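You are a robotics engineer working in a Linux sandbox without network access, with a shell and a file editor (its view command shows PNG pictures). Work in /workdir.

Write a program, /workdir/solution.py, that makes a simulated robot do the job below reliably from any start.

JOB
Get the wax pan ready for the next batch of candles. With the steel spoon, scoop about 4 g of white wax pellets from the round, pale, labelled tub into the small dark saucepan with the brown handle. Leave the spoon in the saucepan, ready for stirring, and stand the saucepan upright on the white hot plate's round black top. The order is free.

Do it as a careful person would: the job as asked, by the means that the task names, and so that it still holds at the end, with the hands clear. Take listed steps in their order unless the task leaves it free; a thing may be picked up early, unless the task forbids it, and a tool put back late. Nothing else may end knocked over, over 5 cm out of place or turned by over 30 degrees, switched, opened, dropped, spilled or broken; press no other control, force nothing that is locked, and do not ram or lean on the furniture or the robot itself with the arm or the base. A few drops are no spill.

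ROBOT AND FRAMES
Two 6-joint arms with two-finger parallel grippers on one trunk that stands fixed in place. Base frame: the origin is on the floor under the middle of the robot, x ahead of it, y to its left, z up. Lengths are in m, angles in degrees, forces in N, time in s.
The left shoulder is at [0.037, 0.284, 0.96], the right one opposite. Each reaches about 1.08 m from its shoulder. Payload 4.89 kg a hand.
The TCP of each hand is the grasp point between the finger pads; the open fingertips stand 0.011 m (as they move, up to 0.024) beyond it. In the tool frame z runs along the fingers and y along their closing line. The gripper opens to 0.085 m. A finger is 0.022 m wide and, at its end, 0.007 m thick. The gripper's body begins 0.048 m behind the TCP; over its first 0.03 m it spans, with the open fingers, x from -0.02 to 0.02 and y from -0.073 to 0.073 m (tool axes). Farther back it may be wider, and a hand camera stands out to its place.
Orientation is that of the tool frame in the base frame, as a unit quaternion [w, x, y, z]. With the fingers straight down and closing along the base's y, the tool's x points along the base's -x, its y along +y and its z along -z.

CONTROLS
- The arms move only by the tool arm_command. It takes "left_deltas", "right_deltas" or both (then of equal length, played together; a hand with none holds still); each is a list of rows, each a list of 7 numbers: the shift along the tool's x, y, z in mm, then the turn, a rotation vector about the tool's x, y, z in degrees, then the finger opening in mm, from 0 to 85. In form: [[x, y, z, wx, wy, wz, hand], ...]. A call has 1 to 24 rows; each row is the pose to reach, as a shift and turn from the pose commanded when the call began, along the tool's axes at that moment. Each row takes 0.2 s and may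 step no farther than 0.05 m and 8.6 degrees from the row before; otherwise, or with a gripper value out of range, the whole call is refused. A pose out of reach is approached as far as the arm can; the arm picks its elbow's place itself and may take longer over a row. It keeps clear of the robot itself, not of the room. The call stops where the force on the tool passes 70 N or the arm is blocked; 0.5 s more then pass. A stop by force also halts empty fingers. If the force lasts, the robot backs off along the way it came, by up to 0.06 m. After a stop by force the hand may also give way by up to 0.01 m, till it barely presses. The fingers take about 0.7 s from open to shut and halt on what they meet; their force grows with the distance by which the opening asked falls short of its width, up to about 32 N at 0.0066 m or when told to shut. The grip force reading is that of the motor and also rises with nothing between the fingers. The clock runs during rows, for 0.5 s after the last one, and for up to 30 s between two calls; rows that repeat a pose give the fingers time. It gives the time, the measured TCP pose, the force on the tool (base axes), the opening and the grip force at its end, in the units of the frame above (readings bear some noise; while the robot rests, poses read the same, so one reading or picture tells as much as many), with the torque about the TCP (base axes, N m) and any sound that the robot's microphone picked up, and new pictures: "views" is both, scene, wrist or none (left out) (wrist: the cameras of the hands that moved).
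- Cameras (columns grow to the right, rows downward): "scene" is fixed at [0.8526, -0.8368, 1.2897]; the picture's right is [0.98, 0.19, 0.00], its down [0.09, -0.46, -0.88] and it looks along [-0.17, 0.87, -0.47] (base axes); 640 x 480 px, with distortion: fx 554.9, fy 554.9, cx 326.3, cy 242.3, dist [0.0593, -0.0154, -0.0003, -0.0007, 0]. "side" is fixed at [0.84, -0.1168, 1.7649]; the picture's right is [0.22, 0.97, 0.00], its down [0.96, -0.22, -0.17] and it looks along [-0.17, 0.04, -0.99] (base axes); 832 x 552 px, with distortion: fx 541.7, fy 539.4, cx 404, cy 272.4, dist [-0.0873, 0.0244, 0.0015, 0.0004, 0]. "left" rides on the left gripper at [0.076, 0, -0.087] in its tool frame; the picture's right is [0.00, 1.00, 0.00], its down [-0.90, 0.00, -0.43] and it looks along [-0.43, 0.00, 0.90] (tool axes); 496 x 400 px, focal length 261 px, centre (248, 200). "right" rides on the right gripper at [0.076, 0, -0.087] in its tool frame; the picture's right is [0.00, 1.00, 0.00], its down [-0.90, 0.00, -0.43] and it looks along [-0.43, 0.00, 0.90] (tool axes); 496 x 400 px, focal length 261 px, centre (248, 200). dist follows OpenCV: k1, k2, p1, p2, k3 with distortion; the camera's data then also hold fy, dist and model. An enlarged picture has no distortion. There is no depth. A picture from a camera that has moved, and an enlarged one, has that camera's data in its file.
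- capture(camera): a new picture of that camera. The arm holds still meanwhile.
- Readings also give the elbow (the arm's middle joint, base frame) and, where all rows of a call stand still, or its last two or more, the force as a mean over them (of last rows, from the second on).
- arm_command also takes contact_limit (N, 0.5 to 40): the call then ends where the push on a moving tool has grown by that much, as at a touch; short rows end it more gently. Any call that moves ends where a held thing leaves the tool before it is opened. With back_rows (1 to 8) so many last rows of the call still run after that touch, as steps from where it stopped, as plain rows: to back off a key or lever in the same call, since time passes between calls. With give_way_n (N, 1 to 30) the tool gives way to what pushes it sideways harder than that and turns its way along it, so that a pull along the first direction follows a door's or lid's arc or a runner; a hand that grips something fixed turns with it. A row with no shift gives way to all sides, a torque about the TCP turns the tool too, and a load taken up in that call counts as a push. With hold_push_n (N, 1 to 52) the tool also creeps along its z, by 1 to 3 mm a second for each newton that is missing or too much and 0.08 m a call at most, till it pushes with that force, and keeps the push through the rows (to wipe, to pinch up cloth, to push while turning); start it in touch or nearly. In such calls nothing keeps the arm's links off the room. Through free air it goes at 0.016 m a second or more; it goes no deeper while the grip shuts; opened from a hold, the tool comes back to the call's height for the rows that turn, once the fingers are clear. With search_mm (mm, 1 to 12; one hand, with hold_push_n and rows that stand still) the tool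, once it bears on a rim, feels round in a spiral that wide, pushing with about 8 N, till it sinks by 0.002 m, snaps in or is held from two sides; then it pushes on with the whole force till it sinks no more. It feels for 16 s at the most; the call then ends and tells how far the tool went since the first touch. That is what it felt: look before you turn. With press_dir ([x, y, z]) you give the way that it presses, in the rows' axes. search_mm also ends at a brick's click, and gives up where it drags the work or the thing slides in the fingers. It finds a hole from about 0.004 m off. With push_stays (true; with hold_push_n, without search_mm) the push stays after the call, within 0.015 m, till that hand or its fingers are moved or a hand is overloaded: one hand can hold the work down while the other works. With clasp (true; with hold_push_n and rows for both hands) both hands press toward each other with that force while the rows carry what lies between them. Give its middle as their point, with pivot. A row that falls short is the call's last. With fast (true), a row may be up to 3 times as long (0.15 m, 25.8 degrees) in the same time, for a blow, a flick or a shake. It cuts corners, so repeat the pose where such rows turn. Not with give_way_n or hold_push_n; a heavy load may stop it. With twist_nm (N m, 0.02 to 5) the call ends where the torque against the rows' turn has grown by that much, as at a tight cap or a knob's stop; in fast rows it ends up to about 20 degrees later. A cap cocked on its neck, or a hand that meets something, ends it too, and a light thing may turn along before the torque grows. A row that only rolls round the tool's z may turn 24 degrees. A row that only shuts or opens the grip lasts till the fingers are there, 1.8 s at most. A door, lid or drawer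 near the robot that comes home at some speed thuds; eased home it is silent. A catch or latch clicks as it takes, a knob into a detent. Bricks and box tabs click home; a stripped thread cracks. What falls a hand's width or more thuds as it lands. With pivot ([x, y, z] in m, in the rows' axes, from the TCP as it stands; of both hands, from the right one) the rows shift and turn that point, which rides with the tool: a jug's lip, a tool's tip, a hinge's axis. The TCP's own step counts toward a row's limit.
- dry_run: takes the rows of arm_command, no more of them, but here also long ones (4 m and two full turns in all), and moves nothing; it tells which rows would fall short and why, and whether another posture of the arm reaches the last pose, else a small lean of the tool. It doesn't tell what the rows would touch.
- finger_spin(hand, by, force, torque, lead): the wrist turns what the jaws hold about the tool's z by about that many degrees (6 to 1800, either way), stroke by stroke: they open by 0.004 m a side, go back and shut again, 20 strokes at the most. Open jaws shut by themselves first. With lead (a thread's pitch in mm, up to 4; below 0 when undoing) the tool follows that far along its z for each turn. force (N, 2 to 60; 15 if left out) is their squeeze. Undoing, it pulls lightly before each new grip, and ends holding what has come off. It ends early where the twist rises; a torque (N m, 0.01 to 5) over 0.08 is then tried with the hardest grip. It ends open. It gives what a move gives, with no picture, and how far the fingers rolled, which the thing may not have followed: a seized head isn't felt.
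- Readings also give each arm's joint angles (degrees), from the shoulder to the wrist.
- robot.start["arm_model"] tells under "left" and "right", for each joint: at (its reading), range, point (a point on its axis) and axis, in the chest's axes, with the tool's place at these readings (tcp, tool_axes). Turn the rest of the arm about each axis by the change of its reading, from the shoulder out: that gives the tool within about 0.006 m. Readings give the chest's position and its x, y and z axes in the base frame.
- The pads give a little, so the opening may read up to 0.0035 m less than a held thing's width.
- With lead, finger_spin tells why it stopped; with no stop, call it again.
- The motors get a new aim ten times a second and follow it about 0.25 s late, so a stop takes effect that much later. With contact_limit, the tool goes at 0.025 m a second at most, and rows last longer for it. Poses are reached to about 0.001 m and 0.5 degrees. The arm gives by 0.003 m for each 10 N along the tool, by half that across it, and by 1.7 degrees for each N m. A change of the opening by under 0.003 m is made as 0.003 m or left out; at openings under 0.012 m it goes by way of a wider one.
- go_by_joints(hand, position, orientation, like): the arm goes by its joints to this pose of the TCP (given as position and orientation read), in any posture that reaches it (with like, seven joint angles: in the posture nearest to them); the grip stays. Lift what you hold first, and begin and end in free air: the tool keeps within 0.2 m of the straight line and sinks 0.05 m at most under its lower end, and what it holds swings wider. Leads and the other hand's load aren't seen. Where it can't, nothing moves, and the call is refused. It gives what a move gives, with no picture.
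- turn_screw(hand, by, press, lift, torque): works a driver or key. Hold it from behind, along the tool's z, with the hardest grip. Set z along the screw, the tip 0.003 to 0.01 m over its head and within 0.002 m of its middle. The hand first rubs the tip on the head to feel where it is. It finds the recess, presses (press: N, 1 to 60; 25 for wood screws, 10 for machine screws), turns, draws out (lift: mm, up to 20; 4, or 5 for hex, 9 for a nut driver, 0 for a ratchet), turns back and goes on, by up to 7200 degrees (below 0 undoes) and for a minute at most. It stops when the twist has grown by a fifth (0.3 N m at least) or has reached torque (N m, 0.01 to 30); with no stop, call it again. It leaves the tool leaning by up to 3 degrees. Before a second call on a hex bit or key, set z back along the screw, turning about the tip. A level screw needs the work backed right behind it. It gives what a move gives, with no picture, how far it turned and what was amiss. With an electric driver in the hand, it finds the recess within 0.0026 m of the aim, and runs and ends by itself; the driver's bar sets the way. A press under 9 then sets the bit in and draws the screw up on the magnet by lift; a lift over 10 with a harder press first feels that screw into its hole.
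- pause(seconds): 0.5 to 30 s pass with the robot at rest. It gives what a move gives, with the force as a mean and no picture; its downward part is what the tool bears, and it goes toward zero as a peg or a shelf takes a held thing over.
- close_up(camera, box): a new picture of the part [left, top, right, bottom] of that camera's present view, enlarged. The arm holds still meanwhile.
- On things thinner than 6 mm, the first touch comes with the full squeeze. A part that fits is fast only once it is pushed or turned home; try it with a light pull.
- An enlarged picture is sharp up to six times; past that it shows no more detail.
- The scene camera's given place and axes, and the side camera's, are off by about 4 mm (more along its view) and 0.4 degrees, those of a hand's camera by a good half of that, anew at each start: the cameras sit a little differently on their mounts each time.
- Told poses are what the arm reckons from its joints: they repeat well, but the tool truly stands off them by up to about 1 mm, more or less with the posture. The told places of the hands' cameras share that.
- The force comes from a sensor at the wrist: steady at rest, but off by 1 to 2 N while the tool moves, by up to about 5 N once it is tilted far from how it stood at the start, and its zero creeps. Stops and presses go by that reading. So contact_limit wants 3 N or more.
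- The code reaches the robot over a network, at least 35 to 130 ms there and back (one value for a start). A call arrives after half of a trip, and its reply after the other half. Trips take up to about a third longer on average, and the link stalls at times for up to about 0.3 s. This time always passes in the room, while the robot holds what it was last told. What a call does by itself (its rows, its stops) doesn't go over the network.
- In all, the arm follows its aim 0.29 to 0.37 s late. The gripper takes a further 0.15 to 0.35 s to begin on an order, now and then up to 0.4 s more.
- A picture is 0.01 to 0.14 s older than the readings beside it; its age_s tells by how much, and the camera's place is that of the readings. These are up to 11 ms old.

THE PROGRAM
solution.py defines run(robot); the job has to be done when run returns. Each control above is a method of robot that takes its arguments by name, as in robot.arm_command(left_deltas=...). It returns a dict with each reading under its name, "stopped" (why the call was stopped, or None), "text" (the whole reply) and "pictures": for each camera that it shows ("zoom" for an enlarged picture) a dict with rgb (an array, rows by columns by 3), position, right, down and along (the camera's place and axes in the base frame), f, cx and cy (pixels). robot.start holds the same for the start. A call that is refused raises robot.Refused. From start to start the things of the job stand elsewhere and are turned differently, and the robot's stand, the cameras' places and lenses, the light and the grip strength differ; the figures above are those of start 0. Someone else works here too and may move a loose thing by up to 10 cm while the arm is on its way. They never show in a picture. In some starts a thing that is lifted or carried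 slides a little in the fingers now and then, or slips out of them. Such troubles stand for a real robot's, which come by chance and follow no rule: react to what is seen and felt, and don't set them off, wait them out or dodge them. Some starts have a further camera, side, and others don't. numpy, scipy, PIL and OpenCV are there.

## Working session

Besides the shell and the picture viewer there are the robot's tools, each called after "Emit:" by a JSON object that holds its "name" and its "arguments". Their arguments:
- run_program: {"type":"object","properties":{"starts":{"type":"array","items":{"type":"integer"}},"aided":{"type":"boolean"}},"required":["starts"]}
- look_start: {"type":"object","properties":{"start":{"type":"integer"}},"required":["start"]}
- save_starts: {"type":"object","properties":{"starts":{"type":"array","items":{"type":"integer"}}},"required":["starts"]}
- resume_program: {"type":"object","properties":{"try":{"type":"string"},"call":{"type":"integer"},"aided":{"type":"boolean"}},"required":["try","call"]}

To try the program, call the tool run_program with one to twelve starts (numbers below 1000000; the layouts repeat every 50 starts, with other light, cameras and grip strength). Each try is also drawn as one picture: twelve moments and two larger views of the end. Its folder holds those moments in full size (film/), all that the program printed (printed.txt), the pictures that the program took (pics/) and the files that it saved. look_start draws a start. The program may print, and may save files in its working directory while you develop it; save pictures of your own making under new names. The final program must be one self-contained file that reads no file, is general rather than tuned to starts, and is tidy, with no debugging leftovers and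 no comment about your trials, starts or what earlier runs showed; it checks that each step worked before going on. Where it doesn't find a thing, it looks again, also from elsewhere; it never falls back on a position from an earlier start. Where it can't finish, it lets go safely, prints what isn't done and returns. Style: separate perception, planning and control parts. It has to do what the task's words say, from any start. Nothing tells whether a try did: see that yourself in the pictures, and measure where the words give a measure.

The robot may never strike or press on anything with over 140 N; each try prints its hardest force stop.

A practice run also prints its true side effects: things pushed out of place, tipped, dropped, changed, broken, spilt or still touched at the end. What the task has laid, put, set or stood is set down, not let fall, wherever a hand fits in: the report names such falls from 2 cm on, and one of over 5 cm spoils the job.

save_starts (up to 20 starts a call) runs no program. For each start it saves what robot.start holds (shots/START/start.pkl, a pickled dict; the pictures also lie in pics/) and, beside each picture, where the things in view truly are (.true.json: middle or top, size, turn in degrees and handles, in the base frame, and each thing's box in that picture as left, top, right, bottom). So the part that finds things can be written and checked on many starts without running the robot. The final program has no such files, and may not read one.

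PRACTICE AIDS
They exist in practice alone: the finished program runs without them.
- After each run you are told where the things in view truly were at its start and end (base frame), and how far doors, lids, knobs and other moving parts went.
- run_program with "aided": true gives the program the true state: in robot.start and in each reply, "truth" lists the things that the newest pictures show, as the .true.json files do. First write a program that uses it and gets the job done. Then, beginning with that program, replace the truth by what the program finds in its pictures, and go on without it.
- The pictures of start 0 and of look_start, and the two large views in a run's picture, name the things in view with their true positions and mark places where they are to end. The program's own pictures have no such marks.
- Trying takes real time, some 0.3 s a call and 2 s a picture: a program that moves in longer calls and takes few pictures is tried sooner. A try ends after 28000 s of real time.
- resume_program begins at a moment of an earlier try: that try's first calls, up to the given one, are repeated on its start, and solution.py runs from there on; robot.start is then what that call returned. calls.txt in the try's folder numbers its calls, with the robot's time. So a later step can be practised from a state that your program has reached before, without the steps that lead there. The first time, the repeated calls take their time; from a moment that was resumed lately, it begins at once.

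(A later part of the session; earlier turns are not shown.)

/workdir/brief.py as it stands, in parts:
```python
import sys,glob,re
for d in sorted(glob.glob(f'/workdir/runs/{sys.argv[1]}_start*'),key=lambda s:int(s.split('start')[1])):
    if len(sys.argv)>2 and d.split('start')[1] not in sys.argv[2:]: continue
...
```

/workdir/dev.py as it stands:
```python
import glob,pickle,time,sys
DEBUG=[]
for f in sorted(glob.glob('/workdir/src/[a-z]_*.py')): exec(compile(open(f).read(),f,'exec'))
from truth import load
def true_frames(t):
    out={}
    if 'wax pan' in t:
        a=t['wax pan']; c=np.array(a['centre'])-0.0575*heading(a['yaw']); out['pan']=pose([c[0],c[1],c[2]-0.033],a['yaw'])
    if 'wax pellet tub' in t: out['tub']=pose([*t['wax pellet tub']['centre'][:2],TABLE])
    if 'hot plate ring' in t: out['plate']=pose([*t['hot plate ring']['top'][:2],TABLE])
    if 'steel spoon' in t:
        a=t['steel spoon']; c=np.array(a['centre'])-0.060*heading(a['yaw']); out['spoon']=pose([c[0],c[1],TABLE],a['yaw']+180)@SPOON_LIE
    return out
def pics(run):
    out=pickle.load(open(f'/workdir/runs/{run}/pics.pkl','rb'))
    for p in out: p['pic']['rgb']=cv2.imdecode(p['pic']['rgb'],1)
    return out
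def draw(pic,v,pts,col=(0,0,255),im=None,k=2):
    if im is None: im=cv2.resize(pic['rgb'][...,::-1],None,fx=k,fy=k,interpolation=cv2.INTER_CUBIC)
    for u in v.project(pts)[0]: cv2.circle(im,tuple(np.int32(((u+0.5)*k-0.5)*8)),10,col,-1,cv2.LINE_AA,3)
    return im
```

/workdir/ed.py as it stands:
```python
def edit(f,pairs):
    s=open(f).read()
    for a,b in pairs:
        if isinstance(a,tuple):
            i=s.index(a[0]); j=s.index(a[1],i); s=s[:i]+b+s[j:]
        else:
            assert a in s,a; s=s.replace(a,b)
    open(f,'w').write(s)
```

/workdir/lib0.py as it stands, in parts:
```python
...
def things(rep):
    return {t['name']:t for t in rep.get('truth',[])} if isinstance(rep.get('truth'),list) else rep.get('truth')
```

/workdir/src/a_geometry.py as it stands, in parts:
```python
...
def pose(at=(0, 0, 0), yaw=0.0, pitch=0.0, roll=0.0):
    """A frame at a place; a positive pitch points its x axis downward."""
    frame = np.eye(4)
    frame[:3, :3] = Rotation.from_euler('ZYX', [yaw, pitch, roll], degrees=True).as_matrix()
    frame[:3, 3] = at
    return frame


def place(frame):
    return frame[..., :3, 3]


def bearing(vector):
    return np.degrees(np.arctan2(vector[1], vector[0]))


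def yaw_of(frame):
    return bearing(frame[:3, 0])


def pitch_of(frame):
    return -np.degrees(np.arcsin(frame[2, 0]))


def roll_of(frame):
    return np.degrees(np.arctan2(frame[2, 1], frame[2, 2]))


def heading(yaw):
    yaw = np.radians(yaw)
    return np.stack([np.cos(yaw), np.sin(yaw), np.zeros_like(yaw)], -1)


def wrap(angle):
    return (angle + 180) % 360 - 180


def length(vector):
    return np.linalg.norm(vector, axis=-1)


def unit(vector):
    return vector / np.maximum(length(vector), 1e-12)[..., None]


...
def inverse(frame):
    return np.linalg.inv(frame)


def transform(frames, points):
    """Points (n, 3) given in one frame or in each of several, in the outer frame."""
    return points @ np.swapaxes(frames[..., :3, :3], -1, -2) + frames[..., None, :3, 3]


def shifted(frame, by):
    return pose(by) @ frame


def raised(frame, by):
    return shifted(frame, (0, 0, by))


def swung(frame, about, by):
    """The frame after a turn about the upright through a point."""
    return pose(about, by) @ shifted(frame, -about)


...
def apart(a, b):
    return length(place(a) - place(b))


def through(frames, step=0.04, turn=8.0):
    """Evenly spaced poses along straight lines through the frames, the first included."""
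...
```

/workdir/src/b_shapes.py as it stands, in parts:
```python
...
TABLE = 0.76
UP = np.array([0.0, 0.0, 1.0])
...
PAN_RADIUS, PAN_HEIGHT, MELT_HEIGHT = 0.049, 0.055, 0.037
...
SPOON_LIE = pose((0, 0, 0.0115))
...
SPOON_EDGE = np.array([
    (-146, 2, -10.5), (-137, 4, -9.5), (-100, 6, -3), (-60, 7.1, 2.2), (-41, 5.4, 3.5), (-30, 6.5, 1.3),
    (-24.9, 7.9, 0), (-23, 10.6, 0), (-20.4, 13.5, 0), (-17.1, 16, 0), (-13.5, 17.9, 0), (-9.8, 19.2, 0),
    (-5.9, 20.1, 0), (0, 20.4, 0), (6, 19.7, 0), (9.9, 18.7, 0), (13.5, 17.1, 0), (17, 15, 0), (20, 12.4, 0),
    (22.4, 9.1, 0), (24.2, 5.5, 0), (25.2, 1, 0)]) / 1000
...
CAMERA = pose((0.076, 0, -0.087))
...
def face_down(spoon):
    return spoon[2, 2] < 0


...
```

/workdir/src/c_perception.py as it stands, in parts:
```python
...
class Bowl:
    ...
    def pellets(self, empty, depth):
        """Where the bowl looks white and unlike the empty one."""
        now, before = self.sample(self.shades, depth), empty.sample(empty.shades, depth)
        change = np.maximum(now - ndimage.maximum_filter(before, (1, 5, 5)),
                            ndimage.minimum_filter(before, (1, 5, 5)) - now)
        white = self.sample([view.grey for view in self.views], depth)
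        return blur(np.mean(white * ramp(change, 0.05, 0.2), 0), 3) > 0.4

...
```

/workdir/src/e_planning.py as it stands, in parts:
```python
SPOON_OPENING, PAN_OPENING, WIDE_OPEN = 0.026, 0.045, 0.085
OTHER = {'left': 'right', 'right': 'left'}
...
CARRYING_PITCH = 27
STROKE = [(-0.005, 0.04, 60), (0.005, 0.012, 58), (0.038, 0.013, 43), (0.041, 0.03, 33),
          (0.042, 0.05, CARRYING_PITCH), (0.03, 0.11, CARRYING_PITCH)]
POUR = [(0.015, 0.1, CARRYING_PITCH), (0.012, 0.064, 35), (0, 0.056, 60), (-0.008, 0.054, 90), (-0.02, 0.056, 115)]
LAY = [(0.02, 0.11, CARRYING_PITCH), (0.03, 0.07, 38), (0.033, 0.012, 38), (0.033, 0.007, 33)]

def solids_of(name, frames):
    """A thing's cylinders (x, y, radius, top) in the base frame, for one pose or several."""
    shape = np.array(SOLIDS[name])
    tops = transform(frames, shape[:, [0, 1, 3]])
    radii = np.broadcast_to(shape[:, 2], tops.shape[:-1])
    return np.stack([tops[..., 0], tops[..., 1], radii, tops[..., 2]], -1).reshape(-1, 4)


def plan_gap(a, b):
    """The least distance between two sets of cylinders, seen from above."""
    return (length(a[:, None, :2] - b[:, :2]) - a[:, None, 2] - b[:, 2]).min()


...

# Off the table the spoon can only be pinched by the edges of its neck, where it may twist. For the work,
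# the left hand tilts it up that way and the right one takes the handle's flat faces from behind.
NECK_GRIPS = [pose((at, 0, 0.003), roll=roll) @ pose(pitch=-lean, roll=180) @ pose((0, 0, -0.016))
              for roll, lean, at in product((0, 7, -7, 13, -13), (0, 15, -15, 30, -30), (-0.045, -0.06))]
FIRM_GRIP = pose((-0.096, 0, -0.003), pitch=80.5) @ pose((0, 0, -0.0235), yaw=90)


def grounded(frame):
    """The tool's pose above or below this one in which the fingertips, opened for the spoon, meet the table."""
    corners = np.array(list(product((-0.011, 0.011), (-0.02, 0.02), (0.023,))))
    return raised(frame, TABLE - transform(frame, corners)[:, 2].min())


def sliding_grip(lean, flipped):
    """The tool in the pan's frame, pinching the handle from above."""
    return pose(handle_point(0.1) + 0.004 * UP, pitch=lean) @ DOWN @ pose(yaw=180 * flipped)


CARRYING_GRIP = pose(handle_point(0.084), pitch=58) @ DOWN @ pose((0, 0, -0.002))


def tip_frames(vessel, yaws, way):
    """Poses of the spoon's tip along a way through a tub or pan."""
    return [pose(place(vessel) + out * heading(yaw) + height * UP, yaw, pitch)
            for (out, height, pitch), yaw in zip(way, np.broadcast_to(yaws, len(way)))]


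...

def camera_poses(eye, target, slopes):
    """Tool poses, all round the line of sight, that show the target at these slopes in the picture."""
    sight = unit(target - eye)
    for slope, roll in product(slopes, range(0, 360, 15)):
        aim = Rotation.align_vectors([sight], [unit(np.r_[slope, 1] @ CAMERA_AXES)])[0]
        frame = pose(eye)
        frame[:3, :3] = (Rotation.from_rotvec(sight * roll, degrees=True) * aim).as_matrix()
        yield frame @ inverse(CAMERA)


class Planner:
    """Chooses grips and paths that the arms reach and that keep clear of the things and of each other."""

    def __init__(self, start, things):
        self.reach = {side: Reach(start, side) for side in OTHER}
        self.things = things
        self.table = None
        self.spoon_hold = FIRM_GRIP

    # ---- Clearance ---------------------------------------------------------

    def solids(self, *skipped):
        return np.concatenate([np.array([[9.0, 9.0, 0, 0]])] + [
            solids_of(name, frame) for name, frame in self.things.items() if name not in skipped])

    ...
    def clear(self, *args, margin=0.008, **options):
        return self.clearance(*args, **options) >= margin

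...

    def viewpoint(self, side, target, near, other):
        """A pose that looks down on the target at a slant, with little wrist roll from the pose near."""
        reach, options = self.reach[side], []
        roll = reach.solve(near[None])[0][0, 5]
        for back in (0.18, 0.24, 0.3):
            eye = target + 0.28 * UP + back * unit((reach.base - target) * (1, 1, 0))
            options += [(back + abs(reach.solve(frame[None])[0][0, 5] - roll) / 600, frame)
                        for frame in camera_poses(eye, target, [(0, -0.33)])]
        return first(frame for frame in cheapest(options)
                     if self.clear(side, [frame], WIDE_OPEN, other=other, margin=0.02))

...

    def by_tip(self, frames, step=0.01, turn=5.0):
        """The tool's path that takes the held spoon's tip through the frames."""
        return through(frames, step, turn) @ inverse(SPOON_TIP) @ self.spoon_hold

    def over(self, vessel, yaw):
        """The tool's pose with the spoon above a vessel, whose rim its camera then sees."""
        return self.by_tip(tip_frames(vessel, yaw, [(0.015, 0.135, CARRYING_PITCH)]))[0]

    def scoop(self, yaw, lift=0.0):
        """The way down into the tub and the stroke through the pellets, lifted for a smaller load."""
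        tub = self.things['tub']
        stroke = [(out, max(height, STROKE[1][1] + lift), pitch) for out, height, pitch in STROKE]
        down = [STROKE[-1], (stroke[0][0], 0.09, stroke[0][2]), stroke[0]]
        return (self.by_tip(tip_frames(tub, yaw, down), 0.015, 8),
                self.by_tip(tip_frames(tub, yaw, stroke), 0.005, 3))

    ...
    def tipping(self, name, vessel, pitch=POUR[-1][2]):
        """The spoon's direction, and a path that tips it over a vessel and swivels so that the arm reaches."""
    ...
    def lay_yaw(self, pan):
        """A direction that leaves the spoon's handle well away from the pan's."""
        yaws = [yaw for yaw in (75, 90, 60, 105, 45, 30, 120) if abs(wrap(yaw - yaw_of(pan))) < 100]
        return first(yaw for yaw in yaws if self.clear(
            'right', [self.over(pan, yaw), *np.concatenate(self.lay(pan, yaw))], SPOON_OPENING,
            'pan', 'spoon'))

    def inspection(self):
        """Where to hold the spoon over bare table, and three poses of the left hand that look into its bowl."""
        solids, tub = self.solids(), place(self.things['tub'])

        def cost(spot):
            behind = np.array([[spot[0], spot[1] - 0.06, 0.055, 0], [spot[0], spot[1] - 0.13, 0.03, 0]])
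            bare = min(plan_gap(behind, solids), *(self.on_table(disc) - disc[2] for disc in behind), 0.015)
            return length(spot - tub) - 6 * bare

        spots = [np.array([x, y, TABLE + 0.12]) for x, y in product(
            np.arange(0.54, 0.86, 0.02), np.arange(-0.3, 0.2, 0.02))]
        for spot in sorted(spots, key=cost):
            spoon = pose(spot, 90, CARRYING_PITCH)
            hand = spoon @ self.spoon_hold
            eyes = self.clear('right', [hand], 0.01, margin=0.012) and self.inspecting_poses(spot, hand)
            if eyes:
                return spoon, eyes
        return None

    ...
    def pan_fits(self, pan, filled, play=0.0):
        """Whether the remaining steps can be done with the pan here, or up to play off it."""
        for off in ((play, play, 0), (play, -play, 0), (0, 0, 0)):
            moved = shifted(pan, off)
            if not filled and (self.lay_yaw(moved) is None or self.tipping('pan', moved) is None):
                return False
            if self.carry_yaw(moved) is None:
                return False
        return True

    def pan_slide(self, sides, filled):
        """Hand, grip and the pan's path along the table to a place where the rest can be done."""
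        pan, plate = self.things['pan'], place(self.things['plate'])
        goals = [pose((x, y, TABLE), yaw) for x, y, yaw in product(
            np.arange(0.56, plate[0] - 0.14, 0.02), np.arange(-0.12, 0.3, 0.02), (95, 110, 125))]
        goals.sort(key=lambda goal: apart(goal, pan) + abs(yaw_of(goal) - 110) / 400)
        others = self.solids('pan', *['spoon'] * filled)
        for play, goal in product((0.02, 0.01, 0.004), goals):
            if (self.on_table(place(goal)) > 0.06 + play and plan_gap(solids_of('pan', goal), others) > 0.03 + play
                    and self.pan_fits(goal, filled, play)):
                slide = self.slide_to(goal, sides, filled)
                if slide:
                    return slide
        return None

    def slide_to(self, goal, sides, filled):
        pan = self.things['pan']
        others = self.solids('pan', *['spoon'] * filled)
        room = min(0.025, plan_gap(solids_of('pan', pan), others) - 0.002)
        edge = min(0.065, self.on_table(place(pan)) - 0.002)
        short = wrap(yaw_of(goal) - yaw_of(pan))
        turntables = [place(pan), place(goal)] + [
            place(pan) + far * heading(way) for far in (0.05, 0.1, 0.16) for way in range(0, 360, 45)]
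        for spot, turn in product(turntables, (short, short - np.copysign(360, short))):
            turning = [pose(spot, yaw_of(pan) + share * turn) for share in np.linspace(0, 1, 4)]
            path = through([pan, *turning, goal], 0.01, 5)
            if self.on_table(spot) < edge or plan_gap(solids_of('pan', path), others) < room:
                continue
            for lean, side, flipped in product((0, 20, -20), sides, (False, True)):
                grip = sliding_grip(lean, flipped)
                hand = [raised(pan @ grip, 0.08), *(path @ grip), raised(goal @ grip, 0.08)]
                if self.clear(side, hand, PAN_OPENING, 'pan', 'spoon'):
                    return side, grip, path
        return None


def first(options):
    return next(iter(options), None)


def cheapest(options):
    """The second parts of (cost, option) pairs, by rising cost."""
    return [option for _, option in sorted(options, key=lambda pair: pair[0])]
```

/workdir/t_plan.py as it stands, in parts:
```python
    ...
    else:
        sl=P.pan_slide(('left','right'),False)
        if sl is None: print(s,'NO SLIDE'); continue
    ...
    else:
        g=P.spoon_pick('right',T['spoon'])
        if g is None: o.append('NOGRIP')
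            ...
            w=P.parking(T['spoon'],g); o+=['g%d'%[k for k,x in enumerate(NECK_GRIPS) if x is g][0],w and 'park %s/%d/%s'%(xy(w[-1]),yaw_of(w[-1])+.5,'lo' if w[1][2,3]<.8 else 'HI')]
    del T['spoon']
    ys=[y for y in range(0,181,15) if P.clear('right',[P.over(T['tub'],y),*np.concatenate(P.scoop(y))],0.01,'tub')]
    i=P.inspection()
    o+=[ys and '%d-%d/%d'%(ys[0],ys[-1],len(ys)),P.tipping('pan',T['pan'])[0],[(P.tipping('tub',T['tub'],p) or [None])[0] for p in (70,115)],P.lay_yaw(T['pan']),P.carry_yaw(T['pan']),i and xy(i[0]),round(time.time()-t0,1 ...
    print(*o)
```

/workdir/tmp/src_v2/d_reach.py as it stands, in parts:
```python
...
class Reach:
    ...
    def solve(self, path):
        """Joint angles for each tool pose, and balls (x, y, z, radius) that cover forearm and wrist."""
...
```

```bash
cd /workdir && cat > /tmp/e1.py <<'EOF'
import sys; sys.path.insert(0,'/workdir')
from ed import edit
edit('/workdir/src/e_planning.py',[
(("POUR = [","\n\ndef solids_of"),'''SHED = [(0.015, 0.12, CARRYING_PITCH), (0.012, 0.084, 35), (0, 0.076, 60), (-0.005, 0.075, 80)]
DIP = [(0.02, 0.1, CARRYING_PITCH), (0.022, 0.05, 30), (0.022, 0.026, 33)]
LAY = [DIP[-1], (0.033, 0.02, 37), (0.033, 0.007, 33)]
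'''),
(("# Off the table the spoon","def sliding_grip"),'''# Off the table the spoon can only be pinched by the edges of its neck, where it may twist. For the work,
# the left hand tilts it up that way and the right one takes the handle's flat faces from behind.
FIRM_GRIP = pose((-0.096, 0, -0.003), pitch=80.5) @ pose((0, 0, -0.0235), yaw=90)


def edge_grip(spoon, at, lean=0, roll=0, turn=0):
    """The tool in the spoon's frame, pinching the edges from above at this x."""
    spot = pose((at, 0, np.interp(at, SPOON_EDGE[:, 0], SPOON_EDGE[:, 2])), roll=180 * face_down(spoon) + roll)
    return spot @ pose(pitch=-lean, roll=180) @ pose((0, 0, -0.011), turn)


def grounded(frame):
    """The tool's pose, raised if its fingertips, opened for the spoon, would be below the table top."""
    corners = np.array(list(product((-0.011, 0.011), (-0.02, 0.02), (0.023,))))
    return raised(frame, max(0, TABLE - transform(frame, corners)[:, 2].min()))


def lies_flat(spoon):
    return abs(pitch_of(spoon)) < 12 and spoon[2, 3] < TABLE + 0.02


def stands_in(spoon, pan):
    return length((place(spoon) - place(pan))[:2]) < PAN_RADIUS and spoon[2, 3] < pan[2, 3] + PAN_HEIGHT


'''),
(("def tip_frames","def camera_poses"),'''def tip_frames(vessel, yaw, way):
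    """Poses of the spoon's tip along a way through a tub or pan."""
    return [pose(place(vessel) + out * heading(yaw) + height * UP, yaw, pitch) for out, height, pitch in way]


def shedding_pitch(share, steepest):
    """A pitch at which this share of a full load or more stays on the spoon, beyond the steepest it has borne."""
    return max(np.interp(share, (0.7, 0.9), (47, 43)), steepest + 4)


'''),
("        self.spoon_hold = FIRM_GRIP\n","        self.spoon_hold = FIRM_GRIP\n        self.necks = [-0.044, -0.056]\n"),
(("    def viewpoint(self","    def by_tip("),'''    def viewpoints(self, side, target, near, other, spread=0.0):
        """Three poses, this far around one spot, that look down on the target; little wrist roll from near."""
        reach, options = self.reach[side], []
        roll = reach.solve(near[None])[0][0, 5]
        home = bearing(reach.base - target)
        for back in np.array([0.18, 0.24, 0.3, 0.36]) - 2 * spread:
            eye = target + 0.28 * UP + back * heading(home)
            options += [(back + abs(reach.solve(frame[None])[0][0, 5] - roll) / 600, frame)
                        for frame in camera_poses(eye, target, [(0, -0.33)])]
        rounds = ([orbited(frame, target, spread * heading(home + way)) for way in (120, 0, -120)]
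                  for frame in cheapest(options))
        return first(frames for frames in rounds if self.clear(side, frames, WIDE_OPEN, other=other, margin=0.015))

    # ---- The spoon ---------------------------------------------------------

    def can_pick(self, side, tool):
        path = through([raised(grounded(tool), 0.09), grounded(tool)], 0.02)
        return self.clear(side, path, SPOON_OPENING, 'spoon', margin=0.005)

    def offering(self, spoon, leans=(0, 15, -15)):
        """The left hand's grip on the lying spoon, and the tilted pose in which the right one can take it."""
        for lean in leans if lies_flat(spoon) else ():
            grip = edge_grip(spoon, self.necks[0], lean)
            if not self.can_pick('left', spoon @ grip):
                continue
            for pitch, turn in product((35, 50), (0, -20, 20)):
                tilt = (pitch - 19, 180) if face_down(spoon) else (pitch, 0)
                offered = pose((*spoon[:2, 3], TABLE + 0.027), yaw_of(spoon) + turn, *tilt)
                taking = [offered @ FIRM_GRIP @ pose((0, 0, -back)) for back in (0, 0.07)]
                taking += [raised(frame, 0.1) for frame in taking]
                giving = [offered @ grip @ pose((0, 0, -back)) for back in (0.005, 0.07)]
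                if all(self.clear(side, path, SPOON_OPENING, 'spoon') for side, path in zip(OTHER, (giving, taking))):
                    return grip, offered
        return None

    def parking(self, spoon):
        """Hand, grip and the spoon's way to bare table from which the left hand can offer it."""
        picks = []
        for side, turn in product(('right', 'left'), (0, 180)):
            grips = (edge_grip(spoon, at, lean, roll, turn) for roll, lean, at in product(
                (0, 7, -7, 14, -14), (0, 15, -15, 30, -30), self.necks + [-0.08, -0.1, -0.12]))
            grip = first(grip for grip in grips if self.can_pick(side, spoon @ grip))
            picks += [] if grip is None else [(side, grip)]
        ways = self.parking_ways(spoon)
        for leans, play in (((0,), 0.012), ((0, 15, -15), 0.006)):
            for way in ways:
                if all(self.offering(way[-1] @ pose((0, off, 0), roll=roll), leans)
                       for off, roll in product((-play, play), (-5, 5))):
                    for side, grip in picks:
                        path = [grounded(frame @ grip) for frame in through(way[1:], 0.02)]
                        if self.clear(side, path, SPOON_OPENING, 'spoon', margin=0.005):
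                            return side, grip, way
        return None

    def parking_ways(self, spoon):
        """The spoon's ways to places on bare table: first those that stay low, clear of things and of the edge."""
        others, flat = self.solids('spoon'), lies_flat(spoon)
        room = min(0.012, plan_gap(solids_of('spoon', spoon), others) - 0.002)
        lying = spoon if flat else pose((0, 0, TABLE), roll=180 * face_down(spoon))
        lying = raised(lying, (not flat) * SPOON_LIE[2, 3])
        options = []
        for x, y, yaw in product(np.arange(0.56, self.things['plate'][0, 3] - 0.07, 0.02),
                                 np.arange(-0.3, 0.4, 0.03), (40, 65, 90, 115)):
            spot = pose((x, y, lying[2, 3]), yaw, pitch_of(lying), roll_of(lying))
            shape = solids_of('spoon', spot)
            inside = min(map(self.on_table, shape))
            if inside > 0.035 and plan_gap(shape, others) > 0.02:
                low = flat and plan_gap(solids_of('spoon', through([spoon, spot], 0.02)), others) > room
                cost = apart(spot, spoon) / 2 + abs(yaw - 80) / 600 - 3 * min(inside, 0.1)
                options += [(cost + 4 * height, [spoon, raised(spoon, height), raised(spot, height), spot])
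                            for height in ((0.012, 0.09) if low else (0.09,))]
        return cheapest(options)

'''),
(("    def scoop(self, yaw","    def inspection(self)"),'''    def scoop(self, yaw):
        """The way down into the tub and the stroke through the pellets."""
        tub = self.things['tub']
        down = [STROKE[-1], (STROKE[0][0], 0.07, STROKE[0][2]), STROKE[0]]
        return (self.by_tip(tip_frames(tub, yaw, down), 0.015, 8),
                self.by_tip(tip_frames(tub, yaw, STROKE), 0.005, 3))

    def scoop_yaw(self, used, drift):
        """A direction through fresh pellets in which the tub, dragged along a little, stays near its place."""
        def cost(yaw):
            stale = sum(max(0, 1 - abs(yaw - old) / 70) for old in used)
            return stale + drift @ heading(yaw) / 0.015 + abs(yaw - 110) / 300

        yaws = [yaw for yaw in range(-30, 151, 15) if length(drift + 0.012 * heading(yaw)) < 0.042]
        return first(yaw for yaw in sorted(yaws, key=cost) if self.clear(
            'right', [self.over(self.things['tub'], yaw), *np.concatenate(self.scoop(yaw))], 0.01, 'tub'))

    def shedding(self, pitch):
        """The spoon's direction, and the path that tips it this far over the tub."""
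        tub, full = self.things['tub'], np.array(SHED)
        pitches = np.r_[full[full[:, 2] < pitch, 2], pitch]
        way = np.stack([np.interp(pitches, full[:, 2], column) for column in full.T], -1)
        paths = ((yaw, self.by_tip(tip_frames(tub, yaw, way), 0.01, 4)) for yaw in (90, 110, 70, 50, 130))
        return first((yaw, path) for yaw, path in paths
                     if self.clear('right', [self.over(tub, yaw), *path], 0.01, 'tub'))

    def serving(self, pan):
        """The spoon's direction, its handle well away from the pan's, and the paths that turn it over
        inside the pan, stand it against the rim and take the hand back."""
        yaws = [yaw for yaw in (75, 90, 60, 105, 45, 30, 120) if abs(wrap(yaw - yaw_of(pan))) < 100]
        for yaw, way in product(yaws, (1, -1)):
            dip = tip_frames(pan, yaw, DIP)
            turned = dip[-1] @ pose(roll=140 * way)
            lay = self.by_tip([turned] + tip_frames(pan, yaw, LAY), 0.006, 8.4)
            paths = self.by_tip(dip + [turned], 0.012, 8.4), lay, through([lay[-1], lay[-1] @ pose((0, 0, -0.08))], 0.02)
            if self.clear('right', [self.over(pan, yaw), *np.concatenate(paths)], SPOON_OPENING, 'pan', 'spoon'):
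                return yaw, paths
        return None

    def reseating(self, spoon):
        """Hand, grip and the turn about the pan's axis that takes the spoon in it away from the pan's handle."""
        pan = self.things['pan']
        across = wrap(yaw_of(spoon) - yaw_of(pan))
        swing = np.clip(across, -100, 100) - across
        for at, lean, side, turn in product((-0.1, -0.12), (0, 15, 30, -15), ('right', 'left'), (0, 180)):
            tool = spoon @ edge_grip(spoon, at, lean, turn=turn)
            path = [swung(tool, place(pan), angle) for angle in np.linspace(0, swing, 9)]
            if self.clear(side, [raised(tool, 0.09), *path, raised(path[-1], 0.08)], SPOON_OPENING, 'pan', 'spoon'):
                return side, inverse(spoon) @ tool, swing
        return None

'''),
("(self.lay_yaw(moved) is None or self.tipping('pan', moved) is None)","self.serving(moved) is None"),
("class Planner:",'''def orbited(frame, target, by):
    """The tool's pose after a turn about the target that shifts its camera by about this much."""
    sight = place(frame @ CAMERA) - target
    turn = pose(target)
    turn[:3, :3] = Rotation.align_vectors([unit(sight + by)], [unit(sight)])[0].as_matrix()
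    return turn @ shifted(frame, -target)


class Planner:'''),
("def pan_slide(self, sides, filled):","def pan_slide(self, filled, busy=None):"),
("""to a place where the rest can be done.\"\"\"""","""to a place where the rest can be done.

        busy is the pose of the right hand, if that holds the spoon.
        \"\"\""""),
("self.slide_to(goal, sides, filled)","self.slide_to(goal, filled, busy)"),
("def slide_to(self, goal, sides, filled):\n        pan = self.things['pan']","def slide_to(self, goal, filled, busy):\n        pan, sides = self.things['pan'], list(OTHER) if busy is None else ['left']"),
("if self.clear(side, hand, PAN_OPENING, 'pan', 'spoon'):","if self.clear(side, hand, PAN_OPENING, 'pan', 'spoon', other=busy):"),
])
edit('/workdir/t_plan.py',[("P.pan_slide(('left','right'),False)","P.pan_slide(False)"),
(("        g=P.spoon_pick","    del T['spoon']"),"""        r=P.parking(T['spoon']); w=r and r[2]; o+=[w and '%s x%.0f park %s/%d/%s'%(r[0][0],r[1][0,3]*1000,xy(w[-1]),yaw_of(w[-1])+.5,'lo' if w[1][2,3]<.8 else 'HI')]
"""),
("P.tipping('pan',T['pan'])[0],[(P.tipping('tub',T['tub'],p) or [None])[0] for p in (70,115)],P.lay_yaw(T['pan']),","[(P.shedding(p) or [None])[0] for p in (55,80)],P.serving(T['pan'])[0],"),
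("    print(*o)","    print(*o,P.reach['right'].solve(P.serving(T['pan'])[1][0])[0][[0,-1],5].round())")])
EOF
python /tmp/e1.py; python t_plan.py "range(0,40,2)" > /tmp/o1 & python t_plan.py "range(1,40,2)" > /tmp/o2; wait; cat /tmp/o1 /tmp/o2 | sort -n
```

```text
0 stay r x-44 park 0.86,0.12/65/HI 0-105/8 [90, 90] 75 95 0.84,-0.16 0.7 [ 12. 163.]
1 stay r x-44 park 0.76,-0.03/90/lo 0-105/8 [90, 90] 75 110 0.64,-0.16 0.3 [ 68. -92.]
2 0.68,0.00 r x-44 park 0.76,-0.09/90/lo 0-105/8 [90, 90] 75 110 0.84,-0.24 0.3 [  31. -123.]
3 stay r x-44 park 0.80,-0.12/65/lo 30-135/8 [90, 90] 90 90 0.74,-0.22 0.3 [ 12. 162.]
4 stay r x-44 park 0.78,-0.03/90/lo 45-135/7 [90, 90] 60 80 0.72,-0.14 0.3 [ 80. -71.]
5 stay r x-44 park 0.82,-0.06/90/lo 0-120/9 [90, 90] 105 185 0.70,-0.10 0.2 [-23. 143.]
6 0.70,0.26 direct 0-135/10 [90, 90] 105 110 0.76,-0.06 0.1 [  3. 156.]
7 stay r x-44 park 0.84,-0.03/90/lo 0-120/9 [90, 90] 105 95 0.70,-0.10 0.3 [ -3. 153.]
8 stay l x-41 park 0.84,0.30/90/HI 0-120/9 [90, 90] 30 95 0.84,-0.06 0.5 [ 87. -59.]
9 stay r x-44 park 0.80,-0.12/65/lo 0-135/10 [90, 90] 105 95 0.64,-0.16 0.5 [ -33. -157.]
10 stay l x-41 park 0.88,0.18/65/HI 0-105/8 [90, 90] 45 115 0.66,-0.08 0.4 [ 75. -80.]
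11 stay r x-44 park 0.80,-0.12/65/lo 0-120/9 [90, 90] 30 90 0.78,-0.20 0.4 [ 84. -65.]
12 0.76,0.18 r x-44 park 0.82,-0.09/65/lo 0-120/9 [90, 90] 105 110 0.82,-0.26 0.5 [-18. 146.]
13 stay r x-44 park 0.76,-0.12/90/lo 45-135/7 [90, 90] 105 85 0.72,-0.24 0.3 [-26. 142.]
14 stay r x-44 park 0.80,-0.12/65/lo 0-120/9 [90, 90] 30 100 0.70,-0.10 0.5 [ 91. -49.]
15 stay r x-44 park 0.74,-0.03/90/lo 0-105/8 [90, 90] 75 90 0.84,-0.28 0.4 [  37. -119.]
16 0.70,0.02 r x-44 park 0.82,-0.09/65/lo 0-120/9 [90, 90] 60 110 0.80,-0.24 0.5 [ 64. -97.]
17 stay direct 0-105/8 [90, 90] 75 90 0.66,0.02 0.1 [  53. -107.]
18 0.72,0.18 r x-44 park 0.76,-0.15/65/lo 45-135/7 [90, 90] 105 110 0.68,-0.30 0.5 [-16. 147.]
19 0.72,0.18 r x-44 park 0.80,-0.12/65/lo 0-105/8 [90, 90] 75 110 0.84,-0.26 0.5 [  60. -101.]
20 stay r x-44 park 0.84,0.06/90/lo 0-105/8 [90, 90] 60 145 0.72,0.00 0.2 [ 75. -80.]
21 stay r x-44 park 0.80,-0.03/90/lo 0-105/8 [90, 90] 60 90 0.82,-0.20 0.4 [  37. -118.]
22 stay r x-44 park 0.82,-0.03/90/lo 0-120/9 [90, 90] 75 100 0.82,-0.14 0.3 [ 68. -91.]
23 0.64,0.24 r x-44 park 0.78,-0.06/90/lo 0-135/10 [90, 90] 45 110 0.68,-0.02 0.4 [ 87. -57.]
24 0.74,0.16 r x-44 park 0.84,0.03/90/lo 0-120/9 [90, 90] 105 110 0.84,0.00 0.2 [-21. 144.]
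25 stay direct 0-120/9 [90, 90] 60 140 0.82,-0.04 0.1 [ 82. -68.]
26 0.70,0.12 r x-44 park 0.84,-0.03/90/lo 0-120/9 [90, 90] 75 110 0.84,-0.20 0.4 [  54. -107.]
27 stay r x-44 park 0.84,-0.00/90/lo 0-120/9 [90, 90] 75 95 0.82,-0.12 0.3 [ 71. -88.]
28 stay r x-44 park 0.68,-0.06/90/HI 0-105/8 [90, 90] 75 95 0.66,-0.16 0.3 [  42. -117.]
29 0.70,0.28 r x-44 park 0.76,0.18/90/lo 0-105/8 [90, 90] 75 110 0.72,-0.10 0.3 [ 68. -91.]
30 0.68,0.14 r x-44 park 0.78,0.09/115/lo 0-105/8 [90, 90] 75 110 0.68,-0.14 0.2 [  57. -104.]
31 0.70,0.22 r x-56 park 0.82,0.15/65/HI 0-105/8 [90, 90] 75 110 0.76,-0.12 0.5 [ 64. -97.]
32 0.72,0.26 r x-44 park 0.82,-0.06/90/lo 0-120/9 [90, 90] 105 110 0.78,-0.10 0.3 [  2. 155.]
33 0.70,0.06 r x-44 park 0.82,-0.09/65/lo 0-90/7 [90, 90] 75 110 0.68,-0.22 0.4 [  45. -115.]
34 stay r x-41 park 0.72,0.15/115/lo 0-105/8 [90, 90] 60 95 0.68,-0.10 0.3 [ 83. -67.]
35 0.72,0.02 r x-44 park 0.86,-0.00/90/lo 0-105/8 [90, 90] 60 110 0.84,-0.12 0.4 [ 63. -97.]
36 0.70,0.10 r x-44 park 0.78,-0.12/65/lo 45-135/7 [90, 90] 90 110 0.74,-0.26 0.5 [ 13. 162.]
37 0.64,0.02 r x-44 park 0.78,-0.09/90/lo 0-120/9 [90, 90] 75 110 0.76,-0.18 0.3 [  35. -120.]
38 0.66,0.20 r x-44 park 0.80,-0.00/90/lo 0-120/9 [90, 90] 75 110 0.82,-0.10 0.3 [ 64. -97.]
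39 0.74,0.26 r x-44 park 0.84,-0.06/65/lo 0-120/9 [90, 90] 90 110 0.76,-0.18 0.5 [  44. -117.]
```

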